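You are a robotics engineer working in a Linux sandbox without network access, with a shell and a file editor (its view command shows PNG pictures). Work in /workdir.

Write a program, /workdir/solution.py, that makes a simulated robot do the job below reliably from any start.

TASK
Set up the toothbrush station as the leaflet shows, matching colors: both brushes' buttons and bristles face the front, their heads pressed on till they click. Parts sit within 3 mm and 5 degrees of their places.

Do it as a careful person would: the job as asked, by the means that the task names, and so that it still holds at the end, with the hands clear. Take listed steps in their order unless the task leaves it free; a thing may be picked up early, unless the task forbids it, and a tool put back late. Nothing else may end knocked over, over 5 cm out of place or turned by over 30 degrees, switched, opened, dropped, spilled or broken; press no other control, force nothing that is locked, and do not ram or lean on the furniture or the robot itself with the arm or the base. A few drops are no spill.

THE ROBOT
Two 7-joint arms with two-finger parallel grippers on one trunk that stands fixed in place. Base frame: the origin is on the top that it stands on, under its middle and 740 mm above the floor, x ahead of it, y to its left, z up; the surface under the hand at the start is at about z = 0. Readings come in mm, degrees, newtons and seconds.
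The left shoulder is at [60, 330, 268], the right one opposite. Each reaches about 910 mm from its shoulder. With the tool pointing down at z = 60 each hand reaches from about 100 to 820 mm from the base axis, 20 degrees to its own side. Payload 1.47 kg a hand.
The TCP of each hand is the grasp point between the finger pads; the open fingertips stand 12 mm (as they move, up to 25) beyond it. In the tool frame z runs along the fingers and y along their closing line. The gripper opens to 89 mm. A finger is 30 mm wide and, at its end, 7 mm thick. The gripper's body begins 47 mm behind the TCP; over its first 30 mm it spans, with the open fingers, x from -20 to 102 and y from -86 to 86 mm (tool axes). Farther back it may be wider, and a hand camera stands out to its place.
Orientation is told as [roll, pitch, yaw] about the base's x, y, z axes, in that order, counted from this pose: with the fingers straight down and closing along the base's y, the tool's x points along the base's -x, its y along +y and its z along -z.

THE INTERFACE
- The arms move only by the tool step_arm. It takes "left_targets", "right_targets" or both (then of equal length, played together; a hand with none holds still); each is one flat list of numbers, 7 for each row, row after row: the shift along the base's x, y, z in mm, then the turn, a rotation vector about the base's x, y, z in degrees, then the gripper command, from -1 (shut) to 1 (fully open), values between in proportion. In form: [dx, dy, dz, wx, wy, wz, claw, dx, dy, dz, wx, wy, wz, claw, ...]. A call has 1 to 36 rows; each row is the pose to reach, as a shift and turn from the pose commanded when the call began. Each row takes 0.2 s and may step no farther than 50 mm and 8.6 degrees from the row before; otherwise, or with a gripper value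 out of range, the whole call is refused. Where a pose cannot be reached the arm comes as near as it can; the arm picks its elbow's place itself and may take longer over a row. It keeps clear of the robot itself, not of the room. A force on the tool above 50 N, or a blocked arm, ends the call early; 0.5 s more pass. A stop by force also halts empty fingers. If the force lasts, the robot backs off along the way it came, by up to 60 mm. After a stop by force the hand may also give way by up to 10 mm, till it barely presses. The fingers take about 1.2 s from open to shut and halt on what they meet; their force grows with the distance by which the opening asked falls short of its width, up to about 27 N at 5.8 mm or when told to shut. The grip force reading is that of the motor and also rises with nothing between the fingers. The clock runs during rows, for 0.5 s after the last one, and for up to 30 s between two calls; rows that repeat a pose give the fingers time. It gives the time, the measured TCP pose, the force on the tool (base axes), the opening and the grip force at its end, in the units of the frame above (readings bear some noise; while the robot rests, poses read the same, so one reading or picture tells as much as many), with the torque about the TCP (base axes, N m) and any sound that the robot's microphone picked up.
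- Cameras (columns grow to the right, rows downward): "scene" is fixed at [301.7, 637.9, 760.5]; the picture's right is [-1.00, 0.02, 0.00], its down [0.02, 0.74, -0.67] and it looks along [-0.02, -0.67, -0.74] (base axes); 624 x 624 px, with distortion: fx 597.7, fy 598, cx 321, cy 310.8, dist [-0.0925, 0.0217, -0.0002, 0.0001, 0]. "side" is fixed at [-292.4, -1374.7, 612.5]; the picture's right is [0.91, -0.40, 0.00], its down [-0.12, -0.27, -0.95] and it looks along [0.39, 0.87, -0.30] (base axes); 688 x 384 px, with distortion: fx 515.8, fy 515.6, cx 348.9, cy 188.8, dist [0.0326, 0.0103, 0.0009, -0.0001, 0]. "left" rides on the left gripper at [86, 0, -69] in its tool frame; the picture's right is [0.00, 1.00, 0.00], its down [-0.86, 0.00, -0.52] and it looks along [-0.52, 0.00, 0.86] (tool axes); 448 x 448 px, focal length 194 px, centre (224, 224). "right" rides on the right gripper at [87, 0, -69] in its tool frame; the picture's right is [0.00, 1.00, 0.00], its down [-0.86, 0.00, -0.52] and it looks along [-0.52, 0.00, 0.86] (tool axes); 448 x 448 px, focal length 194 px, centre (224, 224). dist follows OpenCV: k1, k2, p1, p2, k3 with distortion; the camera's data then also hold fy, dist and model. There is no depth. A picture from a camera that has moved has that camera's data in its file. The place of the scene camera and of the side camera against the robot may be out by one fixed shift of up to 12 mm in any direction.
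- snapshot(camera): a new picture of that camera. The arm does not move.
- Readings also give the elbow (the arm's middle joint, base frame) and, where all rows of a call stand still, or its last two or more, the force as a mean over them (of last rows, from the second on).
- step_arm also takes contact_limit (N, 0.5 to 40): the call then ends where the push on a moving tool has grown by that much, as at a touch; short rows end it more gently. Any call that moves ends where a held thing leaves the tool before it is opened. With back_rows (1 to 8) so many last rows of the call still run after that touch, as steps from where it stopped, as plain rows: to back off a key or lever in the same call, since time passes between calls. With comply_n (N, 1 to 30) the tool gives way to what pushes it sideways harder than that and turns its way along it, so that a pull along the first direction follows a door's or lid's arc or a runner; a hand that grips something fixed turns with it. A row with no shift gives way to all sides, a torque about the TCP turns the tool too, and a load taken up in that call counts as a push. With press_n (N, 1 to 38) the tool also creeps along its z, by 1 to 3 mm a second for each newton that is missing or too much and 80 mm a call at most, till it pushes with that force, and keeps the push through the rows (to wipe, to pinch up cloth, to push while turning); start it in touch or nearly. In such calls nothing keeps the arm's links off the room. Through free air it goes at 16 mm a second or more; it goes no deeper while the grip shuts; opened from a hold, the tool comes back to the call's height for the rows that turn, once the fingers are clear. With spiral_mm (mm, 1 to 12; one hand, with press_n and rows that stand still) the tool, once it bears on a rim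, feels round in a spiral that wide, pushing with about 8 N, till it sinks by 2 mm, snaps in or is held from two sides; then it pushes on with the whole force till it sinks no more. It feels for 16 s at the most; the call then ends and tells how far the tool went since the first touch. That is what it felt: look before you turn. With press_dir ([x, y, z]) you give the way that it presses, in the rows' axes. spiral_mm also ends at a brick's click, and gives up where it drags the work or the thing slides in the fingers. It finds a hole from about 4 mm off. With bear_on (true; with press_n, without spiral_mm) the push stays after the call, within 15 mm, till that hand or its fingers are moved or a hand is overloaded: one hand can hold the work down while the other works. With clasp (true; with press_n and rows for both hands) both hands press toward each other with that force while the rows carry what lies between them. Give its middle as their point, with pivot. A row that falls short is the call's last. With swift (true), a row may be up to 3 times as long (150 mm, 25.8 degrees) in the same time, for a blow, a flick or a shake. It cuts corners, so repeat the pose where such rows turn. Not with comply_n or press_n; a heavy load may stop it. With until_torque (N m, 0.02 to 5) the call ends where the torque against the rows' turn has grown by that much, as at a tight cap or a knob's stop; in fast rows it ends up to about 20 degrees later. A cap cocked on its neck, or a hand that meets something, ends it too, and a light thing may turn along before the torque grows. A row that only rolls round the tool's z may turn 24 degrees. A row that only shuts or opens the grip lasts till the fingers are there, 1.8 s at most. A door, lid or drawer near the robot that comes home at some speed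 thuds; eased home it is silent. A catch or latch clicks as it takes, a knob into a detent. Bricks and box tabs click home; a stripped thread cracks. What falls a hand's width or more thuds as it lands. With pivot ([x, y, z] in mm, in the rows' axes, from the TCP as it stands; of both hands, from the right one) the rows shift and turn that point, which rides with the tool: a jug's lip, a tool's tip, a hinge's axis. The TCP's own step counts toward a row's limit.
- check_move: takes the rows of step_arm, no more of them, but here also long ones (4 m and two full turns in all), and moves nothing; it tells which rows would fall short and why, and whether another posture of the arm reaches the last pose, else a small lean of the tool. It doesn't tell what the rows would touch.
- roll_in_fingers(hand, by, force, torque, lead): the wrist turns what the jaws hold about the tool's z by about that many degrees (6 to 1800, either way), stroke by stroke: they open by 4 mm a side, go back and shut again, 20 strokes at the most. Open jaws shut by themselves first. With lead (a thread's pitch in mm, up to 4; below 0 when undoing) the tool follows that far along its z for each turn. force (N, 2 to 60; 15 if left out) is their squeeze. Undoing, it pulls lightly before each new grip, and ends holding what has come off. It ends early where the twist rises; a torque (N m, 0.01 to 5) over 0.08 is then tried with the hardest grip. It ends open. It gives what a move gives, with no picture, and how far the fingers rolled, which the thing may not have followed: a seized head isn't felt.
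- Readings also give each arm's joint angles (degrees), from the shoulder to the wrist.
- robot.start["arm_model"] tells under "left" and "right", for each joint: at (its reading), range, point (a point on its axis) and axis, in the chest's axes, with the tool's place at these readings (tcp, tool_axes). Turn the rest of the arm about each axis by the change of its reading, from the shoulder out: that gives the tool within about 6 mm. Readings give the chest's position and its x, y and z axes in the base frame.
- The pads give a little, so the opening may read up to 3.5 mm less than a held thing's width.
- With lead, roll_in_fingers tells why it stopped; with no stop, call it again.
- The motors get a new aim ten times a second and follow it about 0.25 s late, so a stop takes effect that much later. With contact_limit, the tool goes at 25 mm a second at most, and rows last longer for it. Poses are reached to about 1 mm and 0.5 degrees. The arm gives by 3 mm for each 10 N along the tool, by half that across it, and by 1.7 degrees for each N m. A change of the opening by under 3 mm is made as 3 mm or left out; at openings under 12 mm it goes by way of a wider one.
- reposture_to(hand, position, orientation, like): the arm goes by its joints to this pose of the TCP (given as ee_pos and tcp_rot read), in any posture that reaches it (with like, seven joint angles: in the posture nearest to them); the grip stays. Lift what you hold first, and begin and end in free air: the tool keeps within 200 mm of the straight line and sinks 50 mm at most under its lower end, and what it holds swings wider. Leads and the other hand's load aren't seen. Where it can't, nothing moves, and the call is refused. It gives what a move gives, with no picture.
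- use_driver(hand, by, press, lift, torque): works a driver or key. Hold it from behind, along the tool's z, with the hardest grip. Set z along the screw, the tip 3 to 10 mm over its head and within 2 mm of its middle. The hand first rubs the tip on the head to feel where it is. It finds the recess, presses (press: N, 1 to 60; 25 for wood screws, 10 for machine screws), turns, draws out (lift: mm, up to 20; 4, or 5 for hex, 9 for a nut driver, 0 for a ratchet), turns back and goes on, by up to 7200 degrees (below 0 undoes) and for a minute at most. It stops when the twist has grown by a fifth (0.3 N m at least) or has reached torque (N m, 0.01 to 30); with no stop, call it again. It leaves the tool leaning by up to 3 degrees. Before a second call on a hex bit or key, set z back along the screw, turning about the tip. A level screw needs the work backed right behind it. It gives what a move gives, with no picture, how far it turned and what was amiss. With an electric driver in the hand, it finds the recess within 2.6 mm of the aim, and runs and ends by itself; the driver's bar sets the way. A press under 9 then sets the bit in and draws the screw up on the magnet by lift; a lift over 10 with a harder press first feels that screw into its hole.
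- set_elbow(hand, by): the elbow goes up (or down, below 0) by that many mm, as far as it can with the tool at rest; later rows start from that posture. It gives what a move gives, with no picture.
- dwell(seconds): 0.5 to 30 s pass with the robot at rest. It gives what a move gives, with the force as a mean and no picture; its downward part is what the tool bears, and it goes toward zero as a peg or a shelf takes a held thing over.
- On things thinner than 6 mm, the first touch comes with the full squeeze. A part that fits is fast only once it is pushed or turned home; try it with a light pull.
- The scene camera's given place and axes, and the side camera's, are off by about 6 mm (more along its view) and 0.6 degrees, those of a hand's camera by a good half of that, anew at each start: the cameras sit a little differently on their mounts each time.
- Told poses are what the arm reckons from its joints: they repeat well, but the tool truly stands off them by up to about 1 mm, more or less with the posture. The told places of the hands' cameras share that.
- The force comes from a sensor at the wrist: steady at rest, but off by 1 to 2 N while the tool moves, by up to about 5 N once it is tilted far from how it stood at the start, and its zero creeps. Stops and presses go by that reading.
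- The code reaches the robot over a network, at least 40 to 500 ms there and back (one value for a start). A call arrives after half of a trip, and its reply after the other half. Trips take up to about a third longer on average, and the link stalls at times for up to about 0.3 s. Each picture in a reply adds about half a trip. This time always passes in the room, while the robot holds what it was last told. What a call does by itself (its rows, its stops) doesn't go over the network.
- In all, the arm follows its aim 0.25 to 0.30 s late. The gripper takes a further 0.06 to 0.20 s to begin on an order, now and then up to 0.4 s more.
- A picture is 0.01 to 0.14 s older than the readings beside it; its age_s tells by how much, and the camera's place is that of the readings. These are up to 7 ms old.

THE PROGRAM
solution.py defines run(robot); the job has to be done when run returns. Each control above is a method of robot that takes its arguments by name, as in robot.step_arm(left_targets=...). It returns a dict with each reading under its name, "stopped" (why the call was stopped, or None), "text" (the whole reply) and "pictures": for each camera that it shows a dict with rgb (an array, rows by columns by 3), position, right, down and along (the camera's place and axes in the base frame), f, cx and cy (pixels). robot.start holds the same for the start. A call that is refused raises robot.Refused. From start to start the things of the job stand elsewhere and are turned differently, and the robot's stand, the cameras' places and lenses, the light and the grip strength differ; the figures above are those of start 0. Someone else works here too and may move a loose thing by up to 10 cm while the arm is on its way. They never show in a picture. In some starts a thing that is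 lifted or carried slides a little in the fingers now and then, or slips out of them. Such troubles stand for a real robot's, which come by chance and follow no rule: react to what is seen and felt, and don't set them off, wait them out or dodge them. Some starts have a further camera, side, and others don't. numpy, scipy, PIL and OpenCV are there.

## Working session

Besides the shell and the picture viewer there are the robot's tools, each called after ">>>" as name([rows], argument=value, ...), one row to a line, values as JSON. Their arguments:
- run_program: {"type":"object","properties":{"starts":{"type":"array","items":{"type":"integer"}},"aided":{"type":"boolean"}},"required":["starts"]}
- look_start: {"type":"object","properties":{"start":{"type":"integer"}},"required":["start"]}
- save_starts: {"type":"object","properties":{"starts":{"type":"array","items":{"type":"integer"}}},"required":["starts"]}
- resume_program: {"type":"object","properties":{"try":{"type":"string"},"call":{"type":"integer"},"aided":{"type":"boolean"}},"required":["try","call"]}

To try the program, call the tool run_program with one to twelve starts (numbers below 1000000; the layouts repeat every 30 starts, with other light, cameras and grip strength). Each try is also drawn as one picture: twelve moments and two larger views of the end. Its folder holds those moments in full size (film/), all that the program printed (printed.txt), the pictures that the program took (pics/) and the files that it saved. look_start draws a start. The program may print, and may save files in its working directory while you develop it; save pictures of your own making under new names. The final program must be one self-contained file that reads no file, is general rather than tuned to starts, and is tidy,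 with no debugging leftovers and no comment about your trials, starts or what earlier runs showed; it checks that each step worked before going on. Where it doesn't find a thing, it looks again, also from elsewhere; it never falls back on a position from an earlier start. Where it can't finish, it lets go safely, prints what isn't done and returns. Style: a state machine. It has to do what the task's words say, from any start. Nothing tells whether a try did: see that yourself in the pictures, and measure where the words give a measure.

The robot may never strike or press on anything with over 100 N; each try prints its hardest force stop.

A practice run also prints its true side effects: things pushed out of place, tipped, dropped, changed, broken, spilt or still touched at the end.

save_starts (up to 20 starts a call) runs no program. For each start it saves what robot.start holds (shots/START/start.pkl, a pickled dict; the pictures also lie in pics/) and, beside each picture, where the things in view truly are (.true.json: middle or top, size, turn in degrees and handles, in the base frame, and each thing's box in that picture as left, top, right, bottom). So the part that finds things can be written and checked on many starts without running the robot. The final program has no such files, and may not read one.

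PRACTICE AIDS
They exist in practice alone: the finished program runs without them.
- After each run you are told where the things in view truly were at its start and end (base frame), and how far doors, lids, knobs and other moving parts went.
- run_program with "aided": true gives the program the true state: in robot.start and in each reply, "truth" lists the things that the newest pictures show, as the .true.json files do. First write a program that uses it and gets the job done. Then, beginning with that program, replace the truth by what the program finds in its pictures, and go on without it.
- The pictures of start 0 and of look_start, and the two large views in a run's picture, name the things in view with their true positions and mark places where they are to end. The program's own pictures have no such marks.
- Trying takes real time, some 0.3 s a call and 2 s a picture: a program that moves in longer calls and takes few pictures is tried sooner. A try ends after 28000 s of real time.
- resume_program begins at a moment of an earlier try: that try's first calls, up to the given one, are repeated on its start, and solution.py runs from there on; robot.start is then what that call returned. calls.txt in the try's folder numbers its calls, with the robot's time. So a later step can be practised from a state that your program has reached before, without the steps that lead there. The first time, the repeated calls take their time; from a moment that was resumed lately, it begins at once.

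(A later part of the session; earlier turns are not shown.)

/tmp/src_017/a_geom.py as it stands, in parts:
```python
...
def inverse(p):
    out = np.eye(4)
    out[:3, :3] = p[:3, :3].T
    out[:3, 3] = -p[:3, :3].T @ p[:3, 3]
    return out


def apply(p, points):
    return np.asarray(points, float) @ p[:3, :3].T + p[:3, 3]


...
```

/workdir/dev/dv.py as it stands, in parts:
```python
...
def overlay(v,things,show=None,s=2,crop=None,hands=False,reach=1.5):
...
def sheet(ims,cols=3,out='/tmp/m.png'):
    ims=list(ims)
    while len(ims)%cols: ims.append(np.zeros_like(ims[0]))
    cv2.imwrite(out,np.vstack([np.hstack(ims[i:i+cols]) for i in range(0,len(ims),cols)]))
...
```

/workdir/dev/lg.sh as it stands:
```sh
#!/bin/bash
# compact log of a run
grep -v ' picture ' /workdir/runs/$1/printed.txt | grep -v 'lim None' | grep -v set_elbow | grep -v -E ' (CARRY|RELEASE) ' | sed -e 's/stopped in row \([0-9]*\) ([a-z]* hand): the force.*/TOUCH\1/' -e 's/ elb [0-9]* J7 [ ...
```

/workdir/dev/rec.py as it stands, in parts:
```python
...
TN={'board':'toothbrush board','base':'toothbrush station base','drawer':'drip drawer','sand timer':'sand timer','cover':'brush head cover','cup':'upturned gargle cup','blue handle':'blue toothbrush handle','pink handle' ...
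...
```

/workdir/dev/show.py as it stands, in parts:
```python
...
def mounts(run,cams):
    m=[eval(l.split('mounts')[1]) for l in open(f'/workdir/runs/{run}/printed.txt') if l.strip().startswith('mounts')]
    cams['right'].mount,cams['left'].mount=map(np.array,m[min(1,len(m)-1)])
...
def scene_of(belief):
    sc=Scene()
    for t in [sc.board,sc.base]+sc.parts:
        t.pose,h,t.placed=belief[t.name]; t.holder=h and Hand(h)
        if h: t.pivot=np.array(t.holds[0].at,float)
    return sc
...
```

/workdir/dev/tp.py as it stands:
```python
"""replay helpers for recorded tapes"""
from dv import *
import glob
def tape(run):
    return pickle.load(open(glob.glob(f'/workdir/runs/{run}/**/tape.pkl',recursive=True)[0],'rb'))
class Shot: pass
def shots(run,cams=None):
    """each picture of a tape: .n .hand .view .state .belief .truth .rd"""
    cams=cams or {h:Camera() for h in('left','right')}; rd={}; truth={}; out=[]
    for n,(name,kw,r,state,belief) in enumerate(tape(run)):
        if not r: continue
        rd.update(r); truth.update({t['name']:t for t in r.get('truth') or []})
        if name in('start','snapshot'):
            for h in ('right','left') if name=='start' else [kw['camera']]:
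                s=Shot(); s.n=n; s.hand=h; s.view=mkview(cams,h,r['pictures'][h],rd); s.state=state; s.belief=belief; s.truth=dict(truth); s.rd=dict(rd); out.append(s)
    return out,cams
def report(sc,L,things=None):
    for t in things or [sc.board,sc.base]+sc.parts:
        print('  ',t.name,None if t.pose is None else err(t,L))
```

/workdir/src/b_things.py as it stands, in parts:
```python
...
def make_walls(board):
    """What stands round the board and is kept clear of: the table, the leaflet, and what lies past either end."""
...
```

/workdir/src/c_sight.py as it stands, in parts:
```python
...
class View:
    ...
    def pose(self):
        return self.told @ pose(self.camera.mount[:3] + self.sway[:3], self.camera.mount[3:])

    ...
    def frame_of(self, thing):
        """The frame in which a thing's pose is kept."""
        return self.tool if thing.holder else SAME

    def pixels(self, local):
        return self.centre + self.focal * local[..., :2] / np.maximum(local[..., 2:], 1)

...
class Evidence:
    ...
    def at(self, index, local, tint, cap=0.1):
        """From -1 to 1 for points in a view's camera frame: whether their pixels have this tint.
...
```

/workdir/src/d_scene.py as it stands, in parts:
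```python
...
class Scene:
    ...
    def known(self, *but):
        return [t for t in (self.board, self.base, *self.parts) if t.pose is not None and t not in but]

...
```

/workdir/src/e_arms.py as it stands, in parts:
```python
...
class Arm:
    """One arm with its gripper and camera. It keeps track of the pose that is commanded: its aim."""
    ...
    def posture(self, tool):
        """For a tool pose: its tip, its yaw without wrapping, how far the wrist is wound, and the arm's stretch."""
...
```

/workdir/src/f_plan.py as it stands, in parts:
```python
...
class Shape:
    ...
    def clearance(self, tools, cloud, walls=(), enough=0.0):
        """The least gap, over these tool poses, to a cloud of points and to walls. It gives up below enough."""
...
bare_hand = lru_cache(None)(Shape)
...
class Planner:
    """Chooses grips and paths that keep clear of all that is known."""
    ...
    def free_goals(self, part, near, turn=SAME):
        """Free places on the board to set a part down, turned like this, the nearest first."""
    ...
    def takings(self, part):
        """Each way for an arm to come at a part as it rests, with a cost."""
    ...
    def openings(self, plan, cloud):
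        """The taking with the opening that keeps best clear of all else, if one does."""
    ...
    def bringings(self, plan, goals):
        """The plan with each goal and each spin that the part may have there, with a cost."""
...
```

View /tmp/m.png

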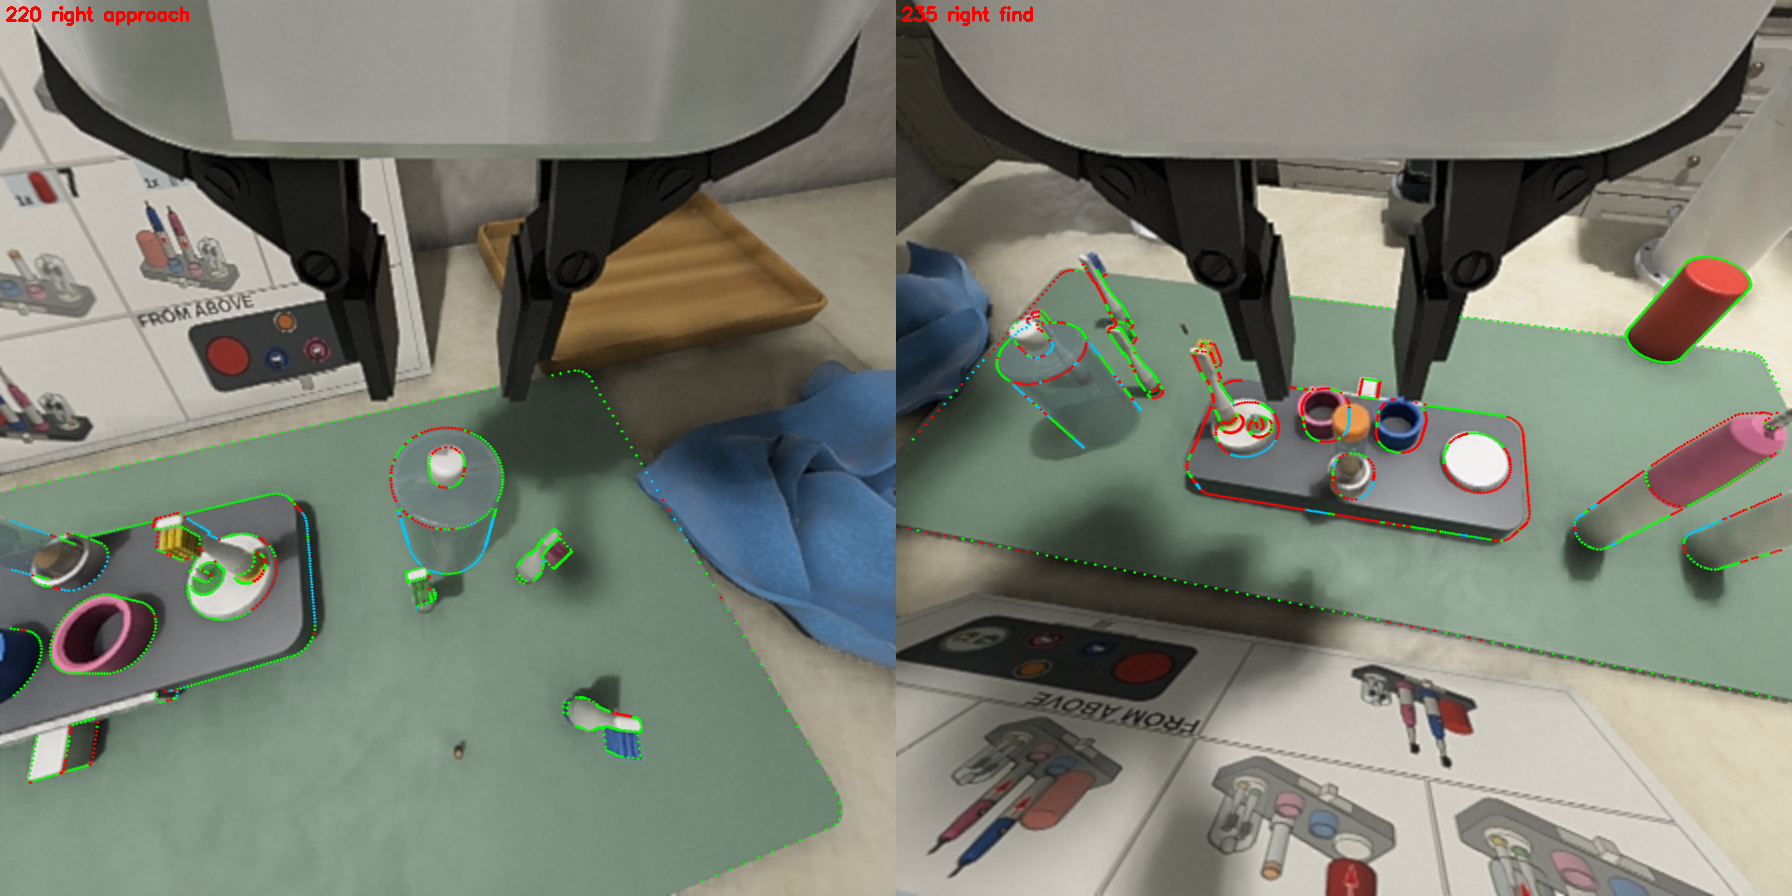

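```bash
cd /workdir; dev/lg.sh 019_start48 190 | grep -v -E '^ +(board|mounts|fits)' | grep -v -E '^        (drawer|sand timer|yellow|green|cover|cup|pink|blue).* err \[ ?-?[0-2]\.[0-9]? +-?[0-2]\.[0-9]? +-?[0-3]\.[0-9]?\]' | grep -v -E '^ +#' | head -100
```

```text
    0     1 FIND_STATION 0.6s 
        base err [ 2.7  2.7 -0.8] yaw -0.3 lean 0.2/0
   38   255 SURVEY    11.6s 
        base err [-0.2  0.6 -0.3] yaw 0.1 lean 0.3/0
   38   332 CHOOSE    0.3s drawer left hold z10 pick [  0.   -0.7 173.2 222.  233.3] place [ -0.1   0.3   0.1  63.9 324.9] open 32 rel 30 ASIDE
   54   357 APPROACH  0.1s drawer err [-1.3 -0.2 -0.4] yaw 0.3 lean 0.5/0 
   59   393 GRASP     0.0s drawer err [-1.  -0.3 -0.4] yaw 0.3 lean 0.6/0 
   67   421 ALIGN     0.3s drawer err [0.1 0.3 0.6] yaw 0.3 lean 2.4/0 | in hand [0.8 0.  0.4] [-0.2 -2.4  0.2]
   70   429 INSERT    0.0s drawer err [ 0.2 -0.1 -0.6] yaw 0.0 lean 0.1/0 | out -1.6
   73   436 VERIFY    0.1s drawer err [-0.3  0.1  0.1] yaw 0.4 lean 0.2/0 | off [90.1  4.9  0.4  0.3] placed False
   78   445 CHOOSE    0.1s drawer right hold z10 pick [ -0.1  -0.1   0.4  59.4 271.8] place [ -0.1   0.3   0.1  48.3 326.7] open 32 rel 30 SEAT
   84   456 APPROACH  0.2s drawer err [ 0.4 -0.  -0. ] yaw -0.0 lean 0.0/0 
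   89   465 GRASP     0.0s drawer err [0.  0.3 0.1] yaw -0.0 lean 0.0/0 
   99   487 INSERT    0.0s drawer err [ 0.3  0.4 -0.5] yaw 0.1 lean 0.2/0 | out -0.3
      FORGET drawer
  102   494 VERIFY    0.2s drawer MISSING 
  102   494 CHOOSE    0.0s 
  114   515 FIND      1.2s 
        base err [-0.2  0.6 -0.3] yaw 0.1 lean 0.3/0
  120   526 CHOOSE    0.4s sand timer left hold z68 pick [  0.    0.1  -0.   15.9 220.2] place [ -0.1   0.3   0.1  44.2 449.3] open 37.6 rel 35.6 SEAT
  124   532 APPROACH  0.1s sand timer err [-0.7  0.1 -0.2] lean 0.0/0 
  130   542 GRASP     0.0s sand timer err [-0.6  0.1 -0.2] lean 0.1/0 
  134   553 ALIGN     0.2s sand timer err [ 0.1  0.2 -1.2] lean 0.6/1 | in hand [-0.7 -0.4  0.7] [ 0.2 -0.2 -0. ]
  139   565 INSERT    0.0s sand timer err [ 0.4 -0.9 -1.2] lean 0.3/1 | out -0.3
  142   573 VERIFY    0.1s sand timer err [-0.8 -0.3 -0.9] lean 0.2/0 | off [-0.   0.4  0.1  0. ] placed True
  146   583 CHOOSE    0.2s yellow head right hold z68 pick [ -0.1   0.1 -89.3 114.4 175. ] place [ -0.1   0.2 -89.8 120.2 328.7] open 30 rel 28 SEAT
  150   591 APPROACH  0.1s yellow head err [-0.1  0.6 -0.6] yaw 0.7 lean 0.2/0 
  156   602 GRASP     0.0s yellow head err [ 1.5  0.6 -0.5] yaw 0.7 lean 0.2/0 
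  159   614 ALIGN     0.2s yellow head err [ 0.1  0.4 -1. ] yaw 0.2 lean 0.7/0 | in hand [-0.6 -1.   0.7] [-0.2 -0.4  0.1]
  163   625 INSERT    0.0s yellow head err [ 0.3  0.6 -1. ] yaw 0.3 lean 0.1/0 | out -0.4
  166   633 VERIFY    0.1s yellow head err [ 0.5  0.3 -0.7] yaw 0.1 lean 1.7/1 | off [-0.   0.6  1.8  0. ] placed True
  166   634 CHOOSE    0.2s green head right hold z68 pick [ -0.1   0.1 -88.8 107.6 244.7] place [ -0.1   0.2 -89.8 123.2 340.7] open 30 rel 28 SEAT
  169   639 APPROACH  0.1s green head err [-0.2  0.5 -1.6] yaw 0.1 lean 0.2/0 
  175   651 GRASP     0.0s green head err [ 1.3  0.5 -1.4] yaw 0.1 lean 0.1/0 
  179   664 ALIGN     0.2s green head err [ 0.2  0.1 -1.7] yaw 0.3 lean 1.0/0 | in hand [-0.  -1.   0.6] [ 0.3 -1.  -0.1]
  183   674 INSERT    0.0s green head err [ 0.5 -0.2 -1.5] yaw 0.3 lean 0.2/1 | out -0.8
  186   681 VERIFY    0.1s green head err [ 0.7  0.8 -0.7] yaw 0.3 lean 0.6/0 | off [-0.   0.6  0.4  0.2] placed True
  186   683 CHOOSE    0.4s cover right hold z104 pick [ -0.1   0.2 -15.   21.  345.9] place [ -0.1   0.2   0.2  31.4 349.6] open 33.5 rel 31.5 SEAT
  191   690 APPROACH  0.1s cover err [ 0.8 -0.5 -1.5] lean 0.3/0 
  196   703 GRASP     0.0s cover err [ 0.9 -0.5 -1.5] lean 0.3/0 
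  200   713 RECOVER   0.0s 
      FORGET cover
  201   716 LOSE      0.0s 
  201   716 CHOOSE    0.0s 
  212   740 FIND      0.4s 
        base err [-0.7 -0.1 -0.5] yaw 0.2 lean 0.2/0
  212   743 CHOOSE    0.4s cover right hold z104 pick [  0.    0.1   0.   13.  336.1] place [ -0.1   0.2   0.2  31.4 349.6] open 33.5 rel 31.5 SEAT
  220   760 APPROACH  0.2s cover err [ 1.  -0.5 -0.9] lean 0.2/0 
  225   770 GRASP     0.0s cover err [ 1.  -0.5 -1. ] lean 0.2/0 
  229   781 ALIGN     0.2s cover err [-1.1 -1.5 -0.5] lean 0.4/0 | in hand [ 2. -1.  0.] [ 0.3 -0.3  0.2]
  235   799 INSERT    0.0s cover err [-1.  -1.  -0.6] lean 0.4/1 | out -0.2
  238   808 VERIFY    0.2s cover err [-0.3 -0.7 -0.9] lean 0.5/0 | off [-0.4  0.5  0.3  0. ] placed True
  245   822 CHOOSE    2.4s cup left hold z48 pick [  1.   28.4 177.9 205.1 150.1] place [ 15.   26.  150.  179.6 259.3] open 70.5 rel 68.5 ASIDE
  251   837 APPROACH  0.1s cup err [0.1 0.3 0.4] lean 91.6/92 
  259   851 GRASP     0.0s cup err [ 0.2 -0.6  1.6] lean 91.6/91 
  262   860 ALIGN     0.1s cup err [ 0.9 -0.6  0.6] lean 89.8/90 | in hand [ 0.7  0.  -0.2] [ 0.1 -0.1  0.2]
  265   868 INSERT    0.0s cup err [ 0.8 -0.1  1.5] lean 89.8/91 | out 1.0
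  268   877 VERIFY    0.1s cup err [ 0.1 -0.8  0.4] lean 89.9/91 | off [  1.6 194.3  90.1   0. ] placed False
  268   885 CHOOSE    2.3s cup left hold z48 pick [  7.4  13.2 150.1 179.6 192.2] place [  7.5  13.  150.  179.5 191.6] open 70.5 rel 68.5 ASIDE
  273   893 APPROACH  0.1s cup err [-0.7 -0.6  0.4] lean 89.8/91 
  281   912 GRASP     0.0s cup err [ 0.3 -0.2  0.2] lean 89.8/91 
  283   918 ALIGN     0.1s cup err [ 0.9 -0.1  1.2] lean 91.8/91 | in hand [ 0.1  0.2 -0.2] [-0.2  2.1 -0.2]
  286   925 INSERT    0.0s cup err [ 0.9 -0.2  1.1] lean 90.0/91 | out 0.6
  289   932 VERIFY    0.1s cup err [ 0.  -0.6  0.5] lean 90.0/91 | off [  1.8 194.3  90.2   0. ] placed False
  289   940 CHOOSE    2.5s cup left hold z48 pick [  7.6  12.9 149.6 179.3 191.5] place [  7.5  13.  150.  179.5 191.6] open 70.5 rel 68.5 ASIDE
  295   946 APPROACH  0.1s cup err [-0.2 -0.7  0.5] lean 90.0/91 
  302   961 GRASP     0.0s cup err [ 0.6 -0.2  0.6] lean 90.1/91 
  304   967 ALIGN     0.1s cup err [ 0.1 -0.2  1.5] lean 91.9/91 | in hand [-0.1  0.1 -0. ] [-0.   1.8 -0. ]
  307   973 INSERT    0.0s cup err [ 0.5 -0.4  1.7] lean 90.3/91 | out 1.2
  310   982 VERIFY    0.1s cup err [ 0.5 -0.8  0.4] lean 90.2/91 | off [  1.8 193.9  90.4   0. ] placed False
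  310   989 CHOOSE    2.4s cup left hold z48 pick [  7.4  12.8 149.6 179.1 190.9] place [  7.5  13.  150.  179.5 191.6] open 70.5 rel 68.5 ASIDE
  316   995 APPROACH  0.1s cup err [ 0.3 -0.8  0.4] lean 90.2/91 
  323  1010 GRASP     0.0s cup err [ 0.5 -0.6  0.4] lean 90.2/91 
  325  1017 ALIGN     0.1s cup err [ 0.7 -0.8  1.3] lean 91.6/91 | in hand [ 0.5  0.1 -0.2] [ 0.1  1.8 -0.5]
  328  1024 INSERT    0.0s cup err [ 0.  -0.1  1.4] lean 90.2/91 | out 0.9
  331  1033 VERIFY    0.1s cup err [ 0.1 -0.6  0.5] lean 90.1/91 | off [  1.8 193.4  90.3   0. ] placed False
  331  1040 CHOOSE    2.4s cup left hold z48 pick [  7.7  12.7 149.2 179.2 191.3] place [  7.5  13.  150.  179.5 191.6] open 70.5 rel 68.5 ASIDE
  337  1046 APPROACH  0.1s cup err [-0.4 -0.7  0.5] lean 90.1/91 
  344  1060 GRASP     0.0s cup err [ 0.6 -0.1  0.8] lean 90.2/91 
  346  1068 ALIGN     0.1s cup err [ 0.4 -1.1  1.2] lean 91.8/91 | in hand [ 0.1  0.1 -0.3] [0.1 1.7 0.5]
  349  1075 INSERT    0.0s cup err [ 0.2 -0.7  1.8] lean 90.1/90 | out 1.3
  352  1083 VERIFY    0.1s cup err [-0.7 -0.3  0.5] lean 90.1/92 | off [  1.9 194.3  90.3   0. ] placed False
  352  1090 CHOOSE    2.4s cup left hold z48 pick [  7.7  12.7 150.1 180.1 190.7] place [  7.5  13.  150.  179.5 191.6] open 70.5 rel 68.5 ASIDE
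  358  1095 APPROACH  0.1s cup err [-0.7 -0.1  0.5] lean 90.1/92 
  365  1111 GRASP     0.0s cup err [0.  0.5 0.6] lean 90.1/91 
  367  1117 ALIGN     0.1s cup err [ 0.4 -0.4  1. ] lean 91.7/91 | in hand [0.5 0.  0.3] [-0.1  1.6  0.5]
  370  1124 INSERT    0.0s cup err [ 0.6 -0.2  0.7] lean 90.0/91 | out 1.2
  374  1131 VERIFY    0.1s cup err [-0.4 -0.5  0.6] lean 90.0/91 | off [  1.8 193.3  90.2   0. ] placed False
  374  1138 CHOOSE    2.4s cup left hold z48 pick [  7.3  13.1 149.6 179.  192.5] place [  7.5  13.  150.  179.5 191.6] open 70.5 rel 68.5 ASIDE
  379  1142 APPROACH  0.1s cup err [-0.7 -0.4  0.6] lean 90.0/91 
  386  1156 GRASP     0.0s cup err [ 0.4 -0.3  0.5] lean 90.0/91 
  388  1163 ALIGN     0.1s cup err [ 0.4 -0.   1.2] lean 91.9/91 | in hand [ 0.3  0.2 -0.2] [-0.1  1.8 -0.1]
  391  1169 INSERT    0.0s cup err [ 0.5 -0.8  1. ] lean 90.1/91 | out 1.5
  394  1175 VERIFY    0.1s cup err [ 0.4 -0.9  0.5] lean 90.1/91 | off [  1.8 193.8  90.3   0. ] placed False
  394  1181 CHOOSE    2.4s cup left hold z48 pick [  7.8  12.7 149.4 179.3 191.6] place [  7.5  13.  150.  179.5 191.6] open 70.5 rel 68.5 ASIDE
  400  1186 APPROACH  0.1s cup err [ 0.2 -1.   0.5] lean 90.0/91 
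  407  1201 GRASP     0.0s cup err [ 1.1 -1.   0.4] lean 90.0/91 
  410  1207 ALIGN     0.1s cup err [ 0.2 -0.7  1.4] lean 91.6/91 | in hand [ 0.4  0.1 -0.3] [-0.2  1.8  0.1]
  412  1213 INSERT    0.0s cup err [ 0.4 -0.7  1.5] lean 90.1/91 | out 1.0
  416  1220 VERIFY    0.1s cup err [ 0.4 -1.3  0.4] lean 90.1/91 | off [  1.8 193.5  90.3   0. ] placed False
```

```bash
cd /workdir; dev/lg.sh 019_start51 200 | grep -v -E '^ +(board|mounts)' | tail -42
```

```text
  370  1201 PRESS     0.0s blue head err [-0.2 -0.8 -1.1] yaw -0.1 lean 0.3/0 | out -0.5
  374  1211 VERIFY    0.1s blue head err [-0.3 -0.2 -0.6] yaw -0.1 lean 0.4/0 | off [-0.   0.7  0.5  0.1] placed True
        fits base:0.88/451 blue head:0.90/142 blue head:0.90/141
  379  1221 CHOOSE    0.1s pink head right hold z68 pick [ -0.1   0.1 -65.1  60.9 229.4] place [ -0.1   0.1 -90.2 125.  393.3] open 30 rel 28 SEAT
  383  1228 APPROACH  0.1s pink head err [-0.1  0.4 -0.8] yaw -0.1 lean 0.4/0 
        fits pink head:0.93/155 pink head:0.93/155 base:0.83/199
      #167 r rows 8 lim 6 at [353.1, -351.2, 89.7] [-0.3, 0.0, -65.1] miss [ 0.1  0.1 -0.7] F [0.0, -0.4, 0.0] gap 31.2  
  390  1241 GRASP     0.0s pink head err [ 0.2  0.6 -1.3] yaw -0.1 lean 0.2/0 
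  395  1257 ALIGN     0.2s pink head err [ 0.4  0.6 -0.4] yaw 0.1 lean 0.8/0 | in hand [-0.1  0.4 -0.7] [ 0.2 -0.8 -0.2]
        fits base:0.87/485 pink head:0.91/173 pink head:0.92/171 pink head:0.83/173
      #171 r rows 14 lim 6 at [376.2, -110.4, 272.1] [0.3, 0.8, -90.6] miss [ 0.3 -0.  14.9] F [0.3, -0.3, -1.6] gap 14.4 TOUCH12
  400  1268 INSERT    0.0s pink head err [ 1.  -0.3 -1.4] yaw -0.4 lean 0.1/1 | out 9.9
      #172 r rows 5 lim 16 at [377.4, -109.7, 261.3] [0.5, 0.9, -90.6] miss [1.5 0.7 6.4] F [-1.1, -0.4, 10.6] gap 14.4  snap
  402  1273 PRESS     0.0s pink head err [ 0.3  0.5 -1.2] yaw -0.4 lean 0.3/1 | out -0.9
  406  1281 RECOVER   0.0s 
  409  1288 CHOOSE    0.2s pink head left hold z68 pick [ -9.9  -0.2  89.6 140.8 486.7] place [-10.1   0.2  89.8 141.  487.1] open 30 rel 28 SEAT
  414  1296 APPROACH  0.2s pink head err [ 0.6 -0.6 -1.2] yaw -0.7 lean 0.2/0 
        fits pink head:0.86/83 pink head:0.87/81 base:0.87/358
      #180 l rows 8 lim 6 at [374.6, -106.9, 262.1] [-0.2, 9.8, 88.9] miss [-0.6  0.3  0.3] F [0.5, 0.4, 0.0] gap 30.8  
  421  1305 GRASP     0.0s pink head err [ 0.2 -0.6 -1.1] yaw -0.7 lean 0.3/0 
      #182 l rows 3 lim 6 at [376.7, -108.1, 261.9] [0.1, 10.1, 89.5] miss [ 0.3 -0.6  3.9] F [-0.1, 1.0, 4.9] gap 14.4  
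      #183 l rows 4 lim 6 at [376.8, -107.5, 262.0] [0.2, 10.0, 89.5] miss [ 0.4  0.  19. ] F [0.4, 0.4, 0.4] gap 14.4 TOUCH2
  424  1314 INSERT    0.0s pink head err [-0.1 -0.3 -1.3] yaw -0.2 lean 0.2/0 | out -1.0
  424  1314 PRESS     0.0s pink head err [-0.1 -0.3 -1.3] yaw -0.2 lean 0.2/0 | out -1.0
  428  1322 VERIFY    0.1s pink head err [-0.2 -0.6 -0.3] yaw -0.2 lean 0.8/0 | off [0.  0.9 0.9 0. ] placed True
        fits base:0.90/350 pink head:0.85/93 pink head:0.85/99
  428  1322 CHOOSE    0.0s 
  433  1330 INSPECT   0.5s 
        base err [ 0.3 -0.6 -1. ] yaw -0.2 lean 0.1/0
        drawer err [ 1.2 -0.  -0.8] yaw -0.2 lean 0.9/0
        sand timer err [ 1.1 -0.7 -1.4] lean 0.3/0
        yellow head err [ 0.6  0.3 -1.1] yaw -0.2 lean 1.5/0
        green head err [ 0.5  0.6 -1.3] yaw -0.2 lean 1.9/0
        cover err [ 0.6 -1.3 -1.3] lean 0.9/0
        cup err [-0.  -0.1 -1. ] lean 0.3/0
        pink handle err [-0.  -0.3 -0.2] yaw 0.4 lean 0.7/0
        blue handle err [ 0.2 -0.3 -0.4] yaw 1.0 lean 0.4/0
        blue head err [ 0.9 -0.2 -0.9] yaw -0.0 lean 0.6/0
        pink head err [-0.2 -0.6 -0.3] yaw -0.2 lean 0.8/0
        fits base:0.91/318 drawer:0.95/367 sand timer:0.85/91 cover:0.52/243 cup:0.93/133 pink handle:0.83/138 pink handle:0.83/139 blue handle:0.89/191 blue handle:0.93/190 blue head:0.62/154 blue he
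The toothbrush station is set up.
  438  1340 FINISH    0.0s 
```

```bash
cd /workdir; grep -E '#17[1-6] ' runs/019_start51/printed.txt | cut -c1-250; echo; grep -B1 -A1 -E '494 VERIFY' runs/019_start48/printed.txt | cut -c1-250;  grep -B6 -E '494 VERIFY' runs/019_start48/printed.txt | grep picture; grep -E '#(9[3-7]) ' runs/019_start48/printed.txt | cut -c1-250; grep -E '#(59|60|61|62) ' runs/019_start37/printed.txt | cut -c1-250
```

```text
      #171 r rows 14 lim 6 at [376.2, -110.4, 272.1] [0.3, 0.8, -90.6] miss [ 0.3 -0.  14.9] F [0.3, -0.3, -1.6] gap 14.4 elb 527 J7 -80 stopped in row 12 (right hand): the force on the tool changed by as much as was asked; the 
      #172 r rows 5 lim 16 at [377.4, -109.7, 261.3] [0.5, 0.9, -90.6] miss [1.5 0.7 6.4] F [-1.1, -0.4, 10.6] gap 14.4 elb 527 J7 -80  snap
      #173 r rows 1 lim None at [377.3, -109.8, 261.5] [0.4, 0.9, -90.6] miss [1.4 0.6 6.6] F [0.3, -0.2, 0.0] gap 27.9 elb 528 J7 -80  
      #174 r rows 5 lim None at [375.4, -111.5, 327.8] [0.1, 0.7, -90.5] miss [-1.4 -0.6 -5.7] F [0.3, -0.2, -0.2] gap 27.9 elb 530 J7 -79  
      #175 r rows 14 lim None at [329.9, -470.1, 380.0] [0.1, 0.2, -50.0] miss [-0.1 -0.1  0. ] F [0.1, 0.4, 0.2] gap 27.9 elb 544 J7 -158  

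      FORGET drawer
  102   494 VERIFY    0.2s drawer MISSING | base err [-0.2  0.6 -0.3] yaw 0.1 lean 0.3/0
        fits base:0.81/920 drawer:0.31/519
      #44 picture right 
      #93 r rows 6 lim 6 at [461.1, -288.4, 130.5] [-0.2, 0.3, -15.2] miss [-0.  0. -0.] F [-0.1, -0.5, 0.1] gap 33.2 elb 449 J7 -117  
      #94 r rows 1 lim None at [461.2, -288.4, 130.5] [-0.2, 0.3, -15.2] miss [ 0.1  0.  -0. ] F [-0.2, -0.7, -0.1] gap 18.0 elb 449 J7 -117  
      #95 r rows 17 lim None at [429.6, -205.4, 270.9] [-0.7, 0.2, -7.6] miss [ 31.  -83.5   3.4] F [0.0, -0.6, -0.2] gap 0.0 elb 486 J7 -118 stopped in row 11 (right hand): the held thing left the tool; the commanded pose is now th thud
      #96 r rows 1 lim None at [429.6, -205.3, 270.9] [-0.5, 0.2, -7.6] miss [0.  0.1 0. ] F [0.1, -0.6, -0.1] gap 0.0 elb 485 J7 -118  
      #97 r rows 1 lim None at [429.6, -205.3, 270.8] [-0.5, 0.2, -7.6] miss [ 0.   0.1 -0.1] F [0.0, -0.5, 0.1] gap 31.9 elb 485 J7 -118  
      #59 l rows 1 lim None at [195.7, 49.5, 36.7] [0.3, -0.4, 179.8] miss [-0.4  0.3  0.2] F [0.2, -0.1, -0.3] gap 16.0 elb 549 J7 36  
      #60 l rows 8 lim None at [186.0, 20.5, 86.5] [0.2, -0.5, 179.8] miss [ 0.1  0.5 29.5] F [-0.2, -0.2, -0.2] gap 0.0 elb 537 J7 39 stopped in row 6 (left hand): the held thing left the tool; the commanded pose is now the  
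      #61 l rows 1 lim None at [186.0, 20.6, 86.6] [0.3, -0.4, 179.8] miss [0.  0.1 0.1] F [-0.5, -0.1, -0.3] gap 0.0 elb 537 J7 38  
      #62 l rows 1 lim None at [186.0, 20.6, 86.5] [0.3, -0.4, 179.8] miss [0.  0.1 0. ] F [-0.2, 0.0, -0.3] gap 30.0 elb 537 J7 38  
```

```bash
cd /workdir; awk '/877 VERIFY/,/885 CHOOSE/' runs/019_start48/printed.txt | cut -c1-330 | head -30; awk '/808 VERIFY/,/822 CHOOSE/' runs/019_start48/printed.txt | cut -c1-250 | head -12; cd dev; grep -B8 -E '877 VERIFY' ../runs/019_start48/printed.txt | grep picture
```

```text
  268   877 VERIFY    0.1s cup err [ 0.1 -0.8  0.4] lean 89.9/91 | base err [-0.7 -0.1 -0.5] yaw 0.2 lean 0.2/0 | off [  1.6 194.3  90.1   0. ] placed False
        fits base:0.00/0 cup:0.78/293
  268   885 CHOOSE    2.3s cup left hold z48 pick [  7.4  13.2 150.1 179.6 192.2] place [  7.5  13.  150.  179.5 191.6] open 70.5 rel 68.5 ASIDE
  238   808 VERIFY    0.2s cover err [-0.3 -0.7 -0.9] lean 0.5/0 | base err [-0.7 -0.1 -0.5] yaw 0.2 lean 0.2/0 | off [-0.4  0.5  0.3  0. ] placed True
        fits base:0.73/725 cover:0.59/324
      #117 r rows 14 lim None at [330.0, -469.8, 380.3] [-0.2, 0.0, -50.0] miss [0.  0.2 0.3] F [0.0, -0.7, -0.3] gap 31.6 elb 438 J7 -109  
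  245   822 CHOOSE    2.4s cup left hold z48 pick [  1.   28.4 177.9 205.1 150.1] place [ 15.   26.  150.  179.6 259.3] open 70.5 rel 68.5 ASIDE
      #129 picture left 
```

```bash
cd /workdir/dev; cat > pl.py <<'EOF'
"""planner replay: planner_at(run, n) with the belief at picture n"""
from show import *
class FakeRobot:
    class Refused(Exception): pass
    def __init__(s): s.arms={}
    def check_move(s,**kw):
        h='left' if 'left_targets' in kw else 'right'; a=np.array(kw[h+'_targets']).reshape(-1,7); arm=s.arms[h]
        for i,r in enumerate(a):
            p=pose(turn=r[3:6])@arm.aim; p[:3,3]=arm.aim[:3,3]+r[:3]
            if not 138<arm.posture(p)[3]<645: return dict(text='would fall short: row %d'%(i+1))
        return dict(text='every row')
def planner_at(run,n):
    S,cams=shots(run); mounts(run,cams); s=next(s for s in S if s.n==n); sc=scene_of(s.belief); sc.walls=make_walls(sc.board)
    R=FakeRobot(); rd=dict(S[0].rd); rd.update(s.rd); arms=[Arm(R,rd,'right',-1),Arm(R,rd,'left',1)]; R.arms={a.name:a for a in arms}
    return Planner(sc,arms,lambda a:None),sc,s
EOF
cat > /tmp/t.py <<'EOF'
from pl import *
P,sc,s=planner_at('019_start48',129)
cup=next(p for p in sc.parts if p.name=='cup'); print(cup.centre,cup.pose[:3,2],[ (t.name,t.centre) for t in sc.known() if not t.placed])
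cloud=P.cloud(sc.known(cup)); T=sorted(P.takings(cup),key=lambda x:x[0]); print(len(T))
for c,pl in T:
    t=cup.pose@pl.grip; up=np.degrees(np.arccos(-pl.grip[2,2]))
    if up>62: continue
    o=list(P.openings(pl,cloud)); way=[t]
    own=apply(cup.pose,cup.cloud()); h=bare_hand(70)
    print(round(c,1),pl.arm.name,pl.hold.at[2],'tilt %.0f'%np.degrees(np.arccos(-t[2,2])),'end tilt %.0f'%up,np.array(pl.arm.posture(t)[1:]),len(o),'own %.1f walls %.1f posts %.1f'%(h.clearance(way,own,enough=-99),h.clearance(way,own[:0],sc.walls,-99),h.clearance(way,own[:0],P.posts,-99)),[round(x[0]) for x in sorted(P.bringings(o[0][1],P.free_goals(cup,cup.centre)),key=lambda x:x[0])[:2]] if o else '')
EOF
PYTHONPATH=. OMP_NUM_THREADS=1 python /tmp/t.py | head -50
```

```text
Traceback (most recent call last):
  File "/tmp/t.py", line 1, in <module>
    from pl import *
  File "/workdir/dev/pl.py", line 2, in <module>
    from show import *
  File "/workdir/dev/show.py", line 2, in <module>
    from tp import *
  File "/workdir/dev/tp.py", line 2, in <module>
    from dv import *
  File "/workdir/dev/dv.py", line 5, in <module>
    G=load(); globals().update(G)
  File "/workdir/dev/lib.py", line 7, in load
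    exec(compile(src,f,'exec'),g); return g
    ~~~~^^^^^^^^^^^^^^^^^^^^^^^^^
  File "/tmp/sol_abcdefg_1.py", line 9, in <module>
    import cv2
ModuleNotFoundError: No module named 'cv2'
```

```bash
cd /workdir/dev; echo $PYTHONPATH; cp /tmp/t.py t.py; OMP_NUM_THREADS=1 python t.py | head -50
```

```text
[236.8 230.9  36.7] [-0.9  0.5  0. ] [('board', array([357.6, -29.5,   4. ])), ('base', array([397.3, -30.1,  33.5])), ('cup', array([236.8, 230.9,  36.7])), ('pink handle', array([427.1, 161.2,  90.9])), ('blue handle', array([427.1, 241.1,  90.7])), ('blue head', array([ 275.8, -299.5,   47.4])), ('pink head', array([ 356.1, -300.9,   47.3]))]
288
25.1 right 48 tilt 30 end tilt 60 [-209.8  294.4  557.1] 0 own 7.5 walls 14.1 posts -68.5 
26.9 right 48 tilt 30 end tilt 60 [-29.8 114.4 557.1] 0 own 7.5 walls 14.1 posts -68.5 
27.5 right 48 tilt 45 end tilt 45 [-209.8  298.7  584.6] 0 own 7.5 walls 12.4 posts -68.6 
28.7 right 48 tilt 45 end tilt 45 [-29.8 118.7 584.6] 0 own 7.5 walls 9.0 posts -68.6 
29.5 right 48 tilt 33 end tilt 60 [-213.9  300.9  503.7] 0 own 7.1 walls 5.5 posts -54.5 
29.6 right 16 tilt 30 end tilt 60 [-209.8  291.7  544.2] 0 own 6.7 walls 13.8 posts -53.9 
29.9 right 68 tilt 30 end tilt 60 [-209.8  296.1  565.9] 0 own 8.0 walls 14.3 posts -68.6 
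30.1 right 48 tilt 60 end tilt 30 [-209.8  301.7  613.7] 0 own 7.6 walls 11.7 posts -68.6 
30.7 right 48 tilt 60 end tilt 30 [-29.8 121.7 613.7] 0 own 7.6 walls -22.2 posts -68.6 
31.3 right 48 tilt 33 end tilt 60 [-33.9 120.9 503.7] 0 own 7.1 walls 5.5 posts -54.5 
31.4 right 16 tilt 30 end tilt 60 [-29.8 111.7 544.2] 0 own 6.7 walls 13.8 posts -53.9 
31.7 right 68 tilt 30 end tilt 60 [-29.8 116.1 565.9] 0 own 8.0 walls 14.3 posts -68.6 
31.9 right 16 tilt 45 end tilt 45 [-209.8  296.1  569.2] 0 own -1.8 walls 12.1 posts -68.6 
32.5 right 68 tilt 45 end tilt 45 [-209.8  300.2  594.9] 0 own 8.1 walls 12.5 posts -68.7 
32.6 right 48 tilt 47 end tilt 45 [-216.1  307.   541.6] 0 own 6.9 walls 4.9 posts -58.8 
33.1 right 16 tilt 45 end tilt 45 [-29.8 116.1 569.2] 0 own -1.8 walls 8.7 posts -68.6 
33.6 right 68 tilt 45 end tilt 45 [-29.8 120.2 594.9] 0 own 8.1 walls 9.2 posts -68.7 
33.7 right 48 tilt 47 end tilt 45 [-36.1 127.  541.6] 0 own 6.9 walls 4.9 posts -58.8 
34.0 right 16 tilt 33 end tilt 60 [-213.9  297.9  490. ] 0 own 6.3 walls 5.4 posts -34.3 
34.4 right 16 tilt 60 end tilt 30 [-209.8  299.3  596.5] 0 own -11.0 walls 11.5 posts -68.8 
34.4 right 68 tilt 33 end tilt 60 [-213.9  302.6  513. ] 0 own 7.6 walls 7.3 posts -62.9 
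34.9 right 16 tilt 60 end tilt 30 [-29.8 119.3 596.5] 0 own -11.0 walls -22.5 posts -68.8 
35.1 right 68 tilt 60 end tilt 30 [-209.8  303.1  625. ] 0 own 8.1 walls 11.9 posts -68.7 
35.7 right 68 tilt 60 end tilt 30 [-29.8 123.1 625. ] 0 own 8.1 walls -22.1 posts -68.7 
35.8 right 16 tilt 33 end tilt 60 [-33.9 117.9 490. ] 0 own 6.3 walls 5.4 posts -34.3 
35.9 right 48 tilt 61 end tilt 30 [-218.5  312.   583.6] 0 own 6.9 walls 4.2 posts -67.3 
36.2 right 68 tilt 33 end tilt 60 [-33.9 122.6 513. ] 0 own 7.6 walls 7.3 posts -62.9 
36.4 right 48 tilt 61 end tilt 30 [-38.5 132.  583.6] 0 own 6.9 walls -21.5 posts -67.3 
36.9 right 16 tilt 47 end tilt 45 [-216.1  304.4  525.5] 0 own -0.3 walls 4.9 posts -66.8 
37.1 right 48 tilt 33 end tilt 60 [-205.8  288.4  614.7] 0 own 7.1 walls 5.6 posts -50.9 
37.5 right 68 tilt 47 end tilt 45 [-216.1  308.6  552.3] 0 own 7.5 walls 5.8 posts -62.9 
38.0 right 16 tilt 47 end tilt 45 [-36.1 124.4 525.5] 0 own -0.3 walls 4.9 posts -66.8 
38.6 right 48 tilt 47 end tilt 45 [-203.5  290.5  631. ] 0 own 6.9 walls 5.1 posts -63.0 
38.6 right 68 tilt 47 end tilt 45 [-36.1 128.6 552.3] 0 own 7.5 walls 5.8 posts -62.9 
38.9 right 48 tilt 33 end tilt 60 [-25.8 108.4 614.7] 0 own 7.1 walls 5.6 posts -50.9 
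39.9 right 48 tilt 47 end tilt 45 [-23.5 110.5 631. ] 0 own 6.9 walls 5.1 posts -63.0 
40.1 right 16 tilt 61 end tilt 30 [-218.5  309.5  565.9] 0 own -9.3 walls 4.3 posts -69.5 
40.6 right 16 tilt 61 end tilt 30 [-38.5 129.5 565.9] 0 own -9.3 walls -21.5 posts -69.5 
41.0 right 68 tilt 61 end tilt 30 [-218.5  313.4  595.3] 0 own 7.7 walls 4.2 posts -64.6 
41.4 right 68 tilt 61 end tilt 30 [-38.5 133.4 595.3] 0 own 7.7 walls -21.6 posts -64.6 
41.7 right 16 tilt 33 end tilt 60 [-205.8  285.8  602.5] 0 own 6.2 walls 5.6 posts -31.8 
41.9 right 68 tilt 33 end tilt 60 [-205.8  289.9  623. ] 0 own 7.6 walls 5.6 posts -58.9 
43.0 right 16 tilt 47 end tilt 45 [-203.5  288.1  616.1] 0 own 1.1 walls 5.1 posts -70.0 
43.5 right 16 tilt 33 end tilt 60 [-25.8 105.8 602.5] 0 own 6.2 walls 5.6 posts -31.8 
43.7 right 68 tilt 33 end tilt 60 [-25.8 109.9 623. ] 0 own 7.6 walls 5.6 posts -58.9 
44.3 right 16 tilt 47 end tilt 45 [-23.5 108.1 616.1] 0 own 1.1 walls 5.1 posts -70.0 
44.4 right 16 tilt 61 end tilt 30 [-201.1  289.3  629. ] 0 own -8.9 walls 4.5 posts -65.1 
45.1 right 16 tilt 61 end tilt 30 [-21.1 109.3 629. ] 0 own -8.9 walls -21.3 posts -65.1 Exception ignored on flushing sys.stdout:
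BrokenPipeError: [Errno 32] Broken pipe
```

```bash
cd /workdir/dev; cat > t.py <<'EOF'
from show import *
ims=[]
for run,n,name in [('019_start48',44,'drawer'),('019_start48',0,'cover')]:
    S,cams=shots(run); mounts(run,cams)
    if n: sel=[s for s in S if s.n==n]
    else: sel=[s for s in S if s.belief and s.state in('approach','align','verify') and 88<s.n<118][-3:]
    for s in sel:
        sc=scene_of(s.belief); t=next(p for p in sc.parts if p.name==name); v=s.view
        tt=s.truth[TN[name]]; p=v.frame_of(t)@t.pose
        print(s.n,s.state,apply(p,t.middle),tt['centre'])
        u=v.pixels(apply(inverse(v.pose),apply(p,t.middle))).astype(int); u=np.clip(u,80,368)
        ims.append(overlay(v,sc.known(),show=[t],s=5,crop=(u[0]-80,u[1]-80,u[0]+80,u[1]+80)))
sheet(ims,2)
EOF
OMP_NUM_THREADS=1 python t.py
```

```text
44 verify [371.9 -29.6  22.4] [372.0, -30.0, 22.0]
107 approach [ 443.1 -241.3   63.3] [442.0, -241.0, 64.0]
112 align [ 398.5 -122.2  199.7] [398.0, -122.0, 200.0]
116 verify [ 398.  -122.    89.5] [398.0, -121.0, 90.0]
```

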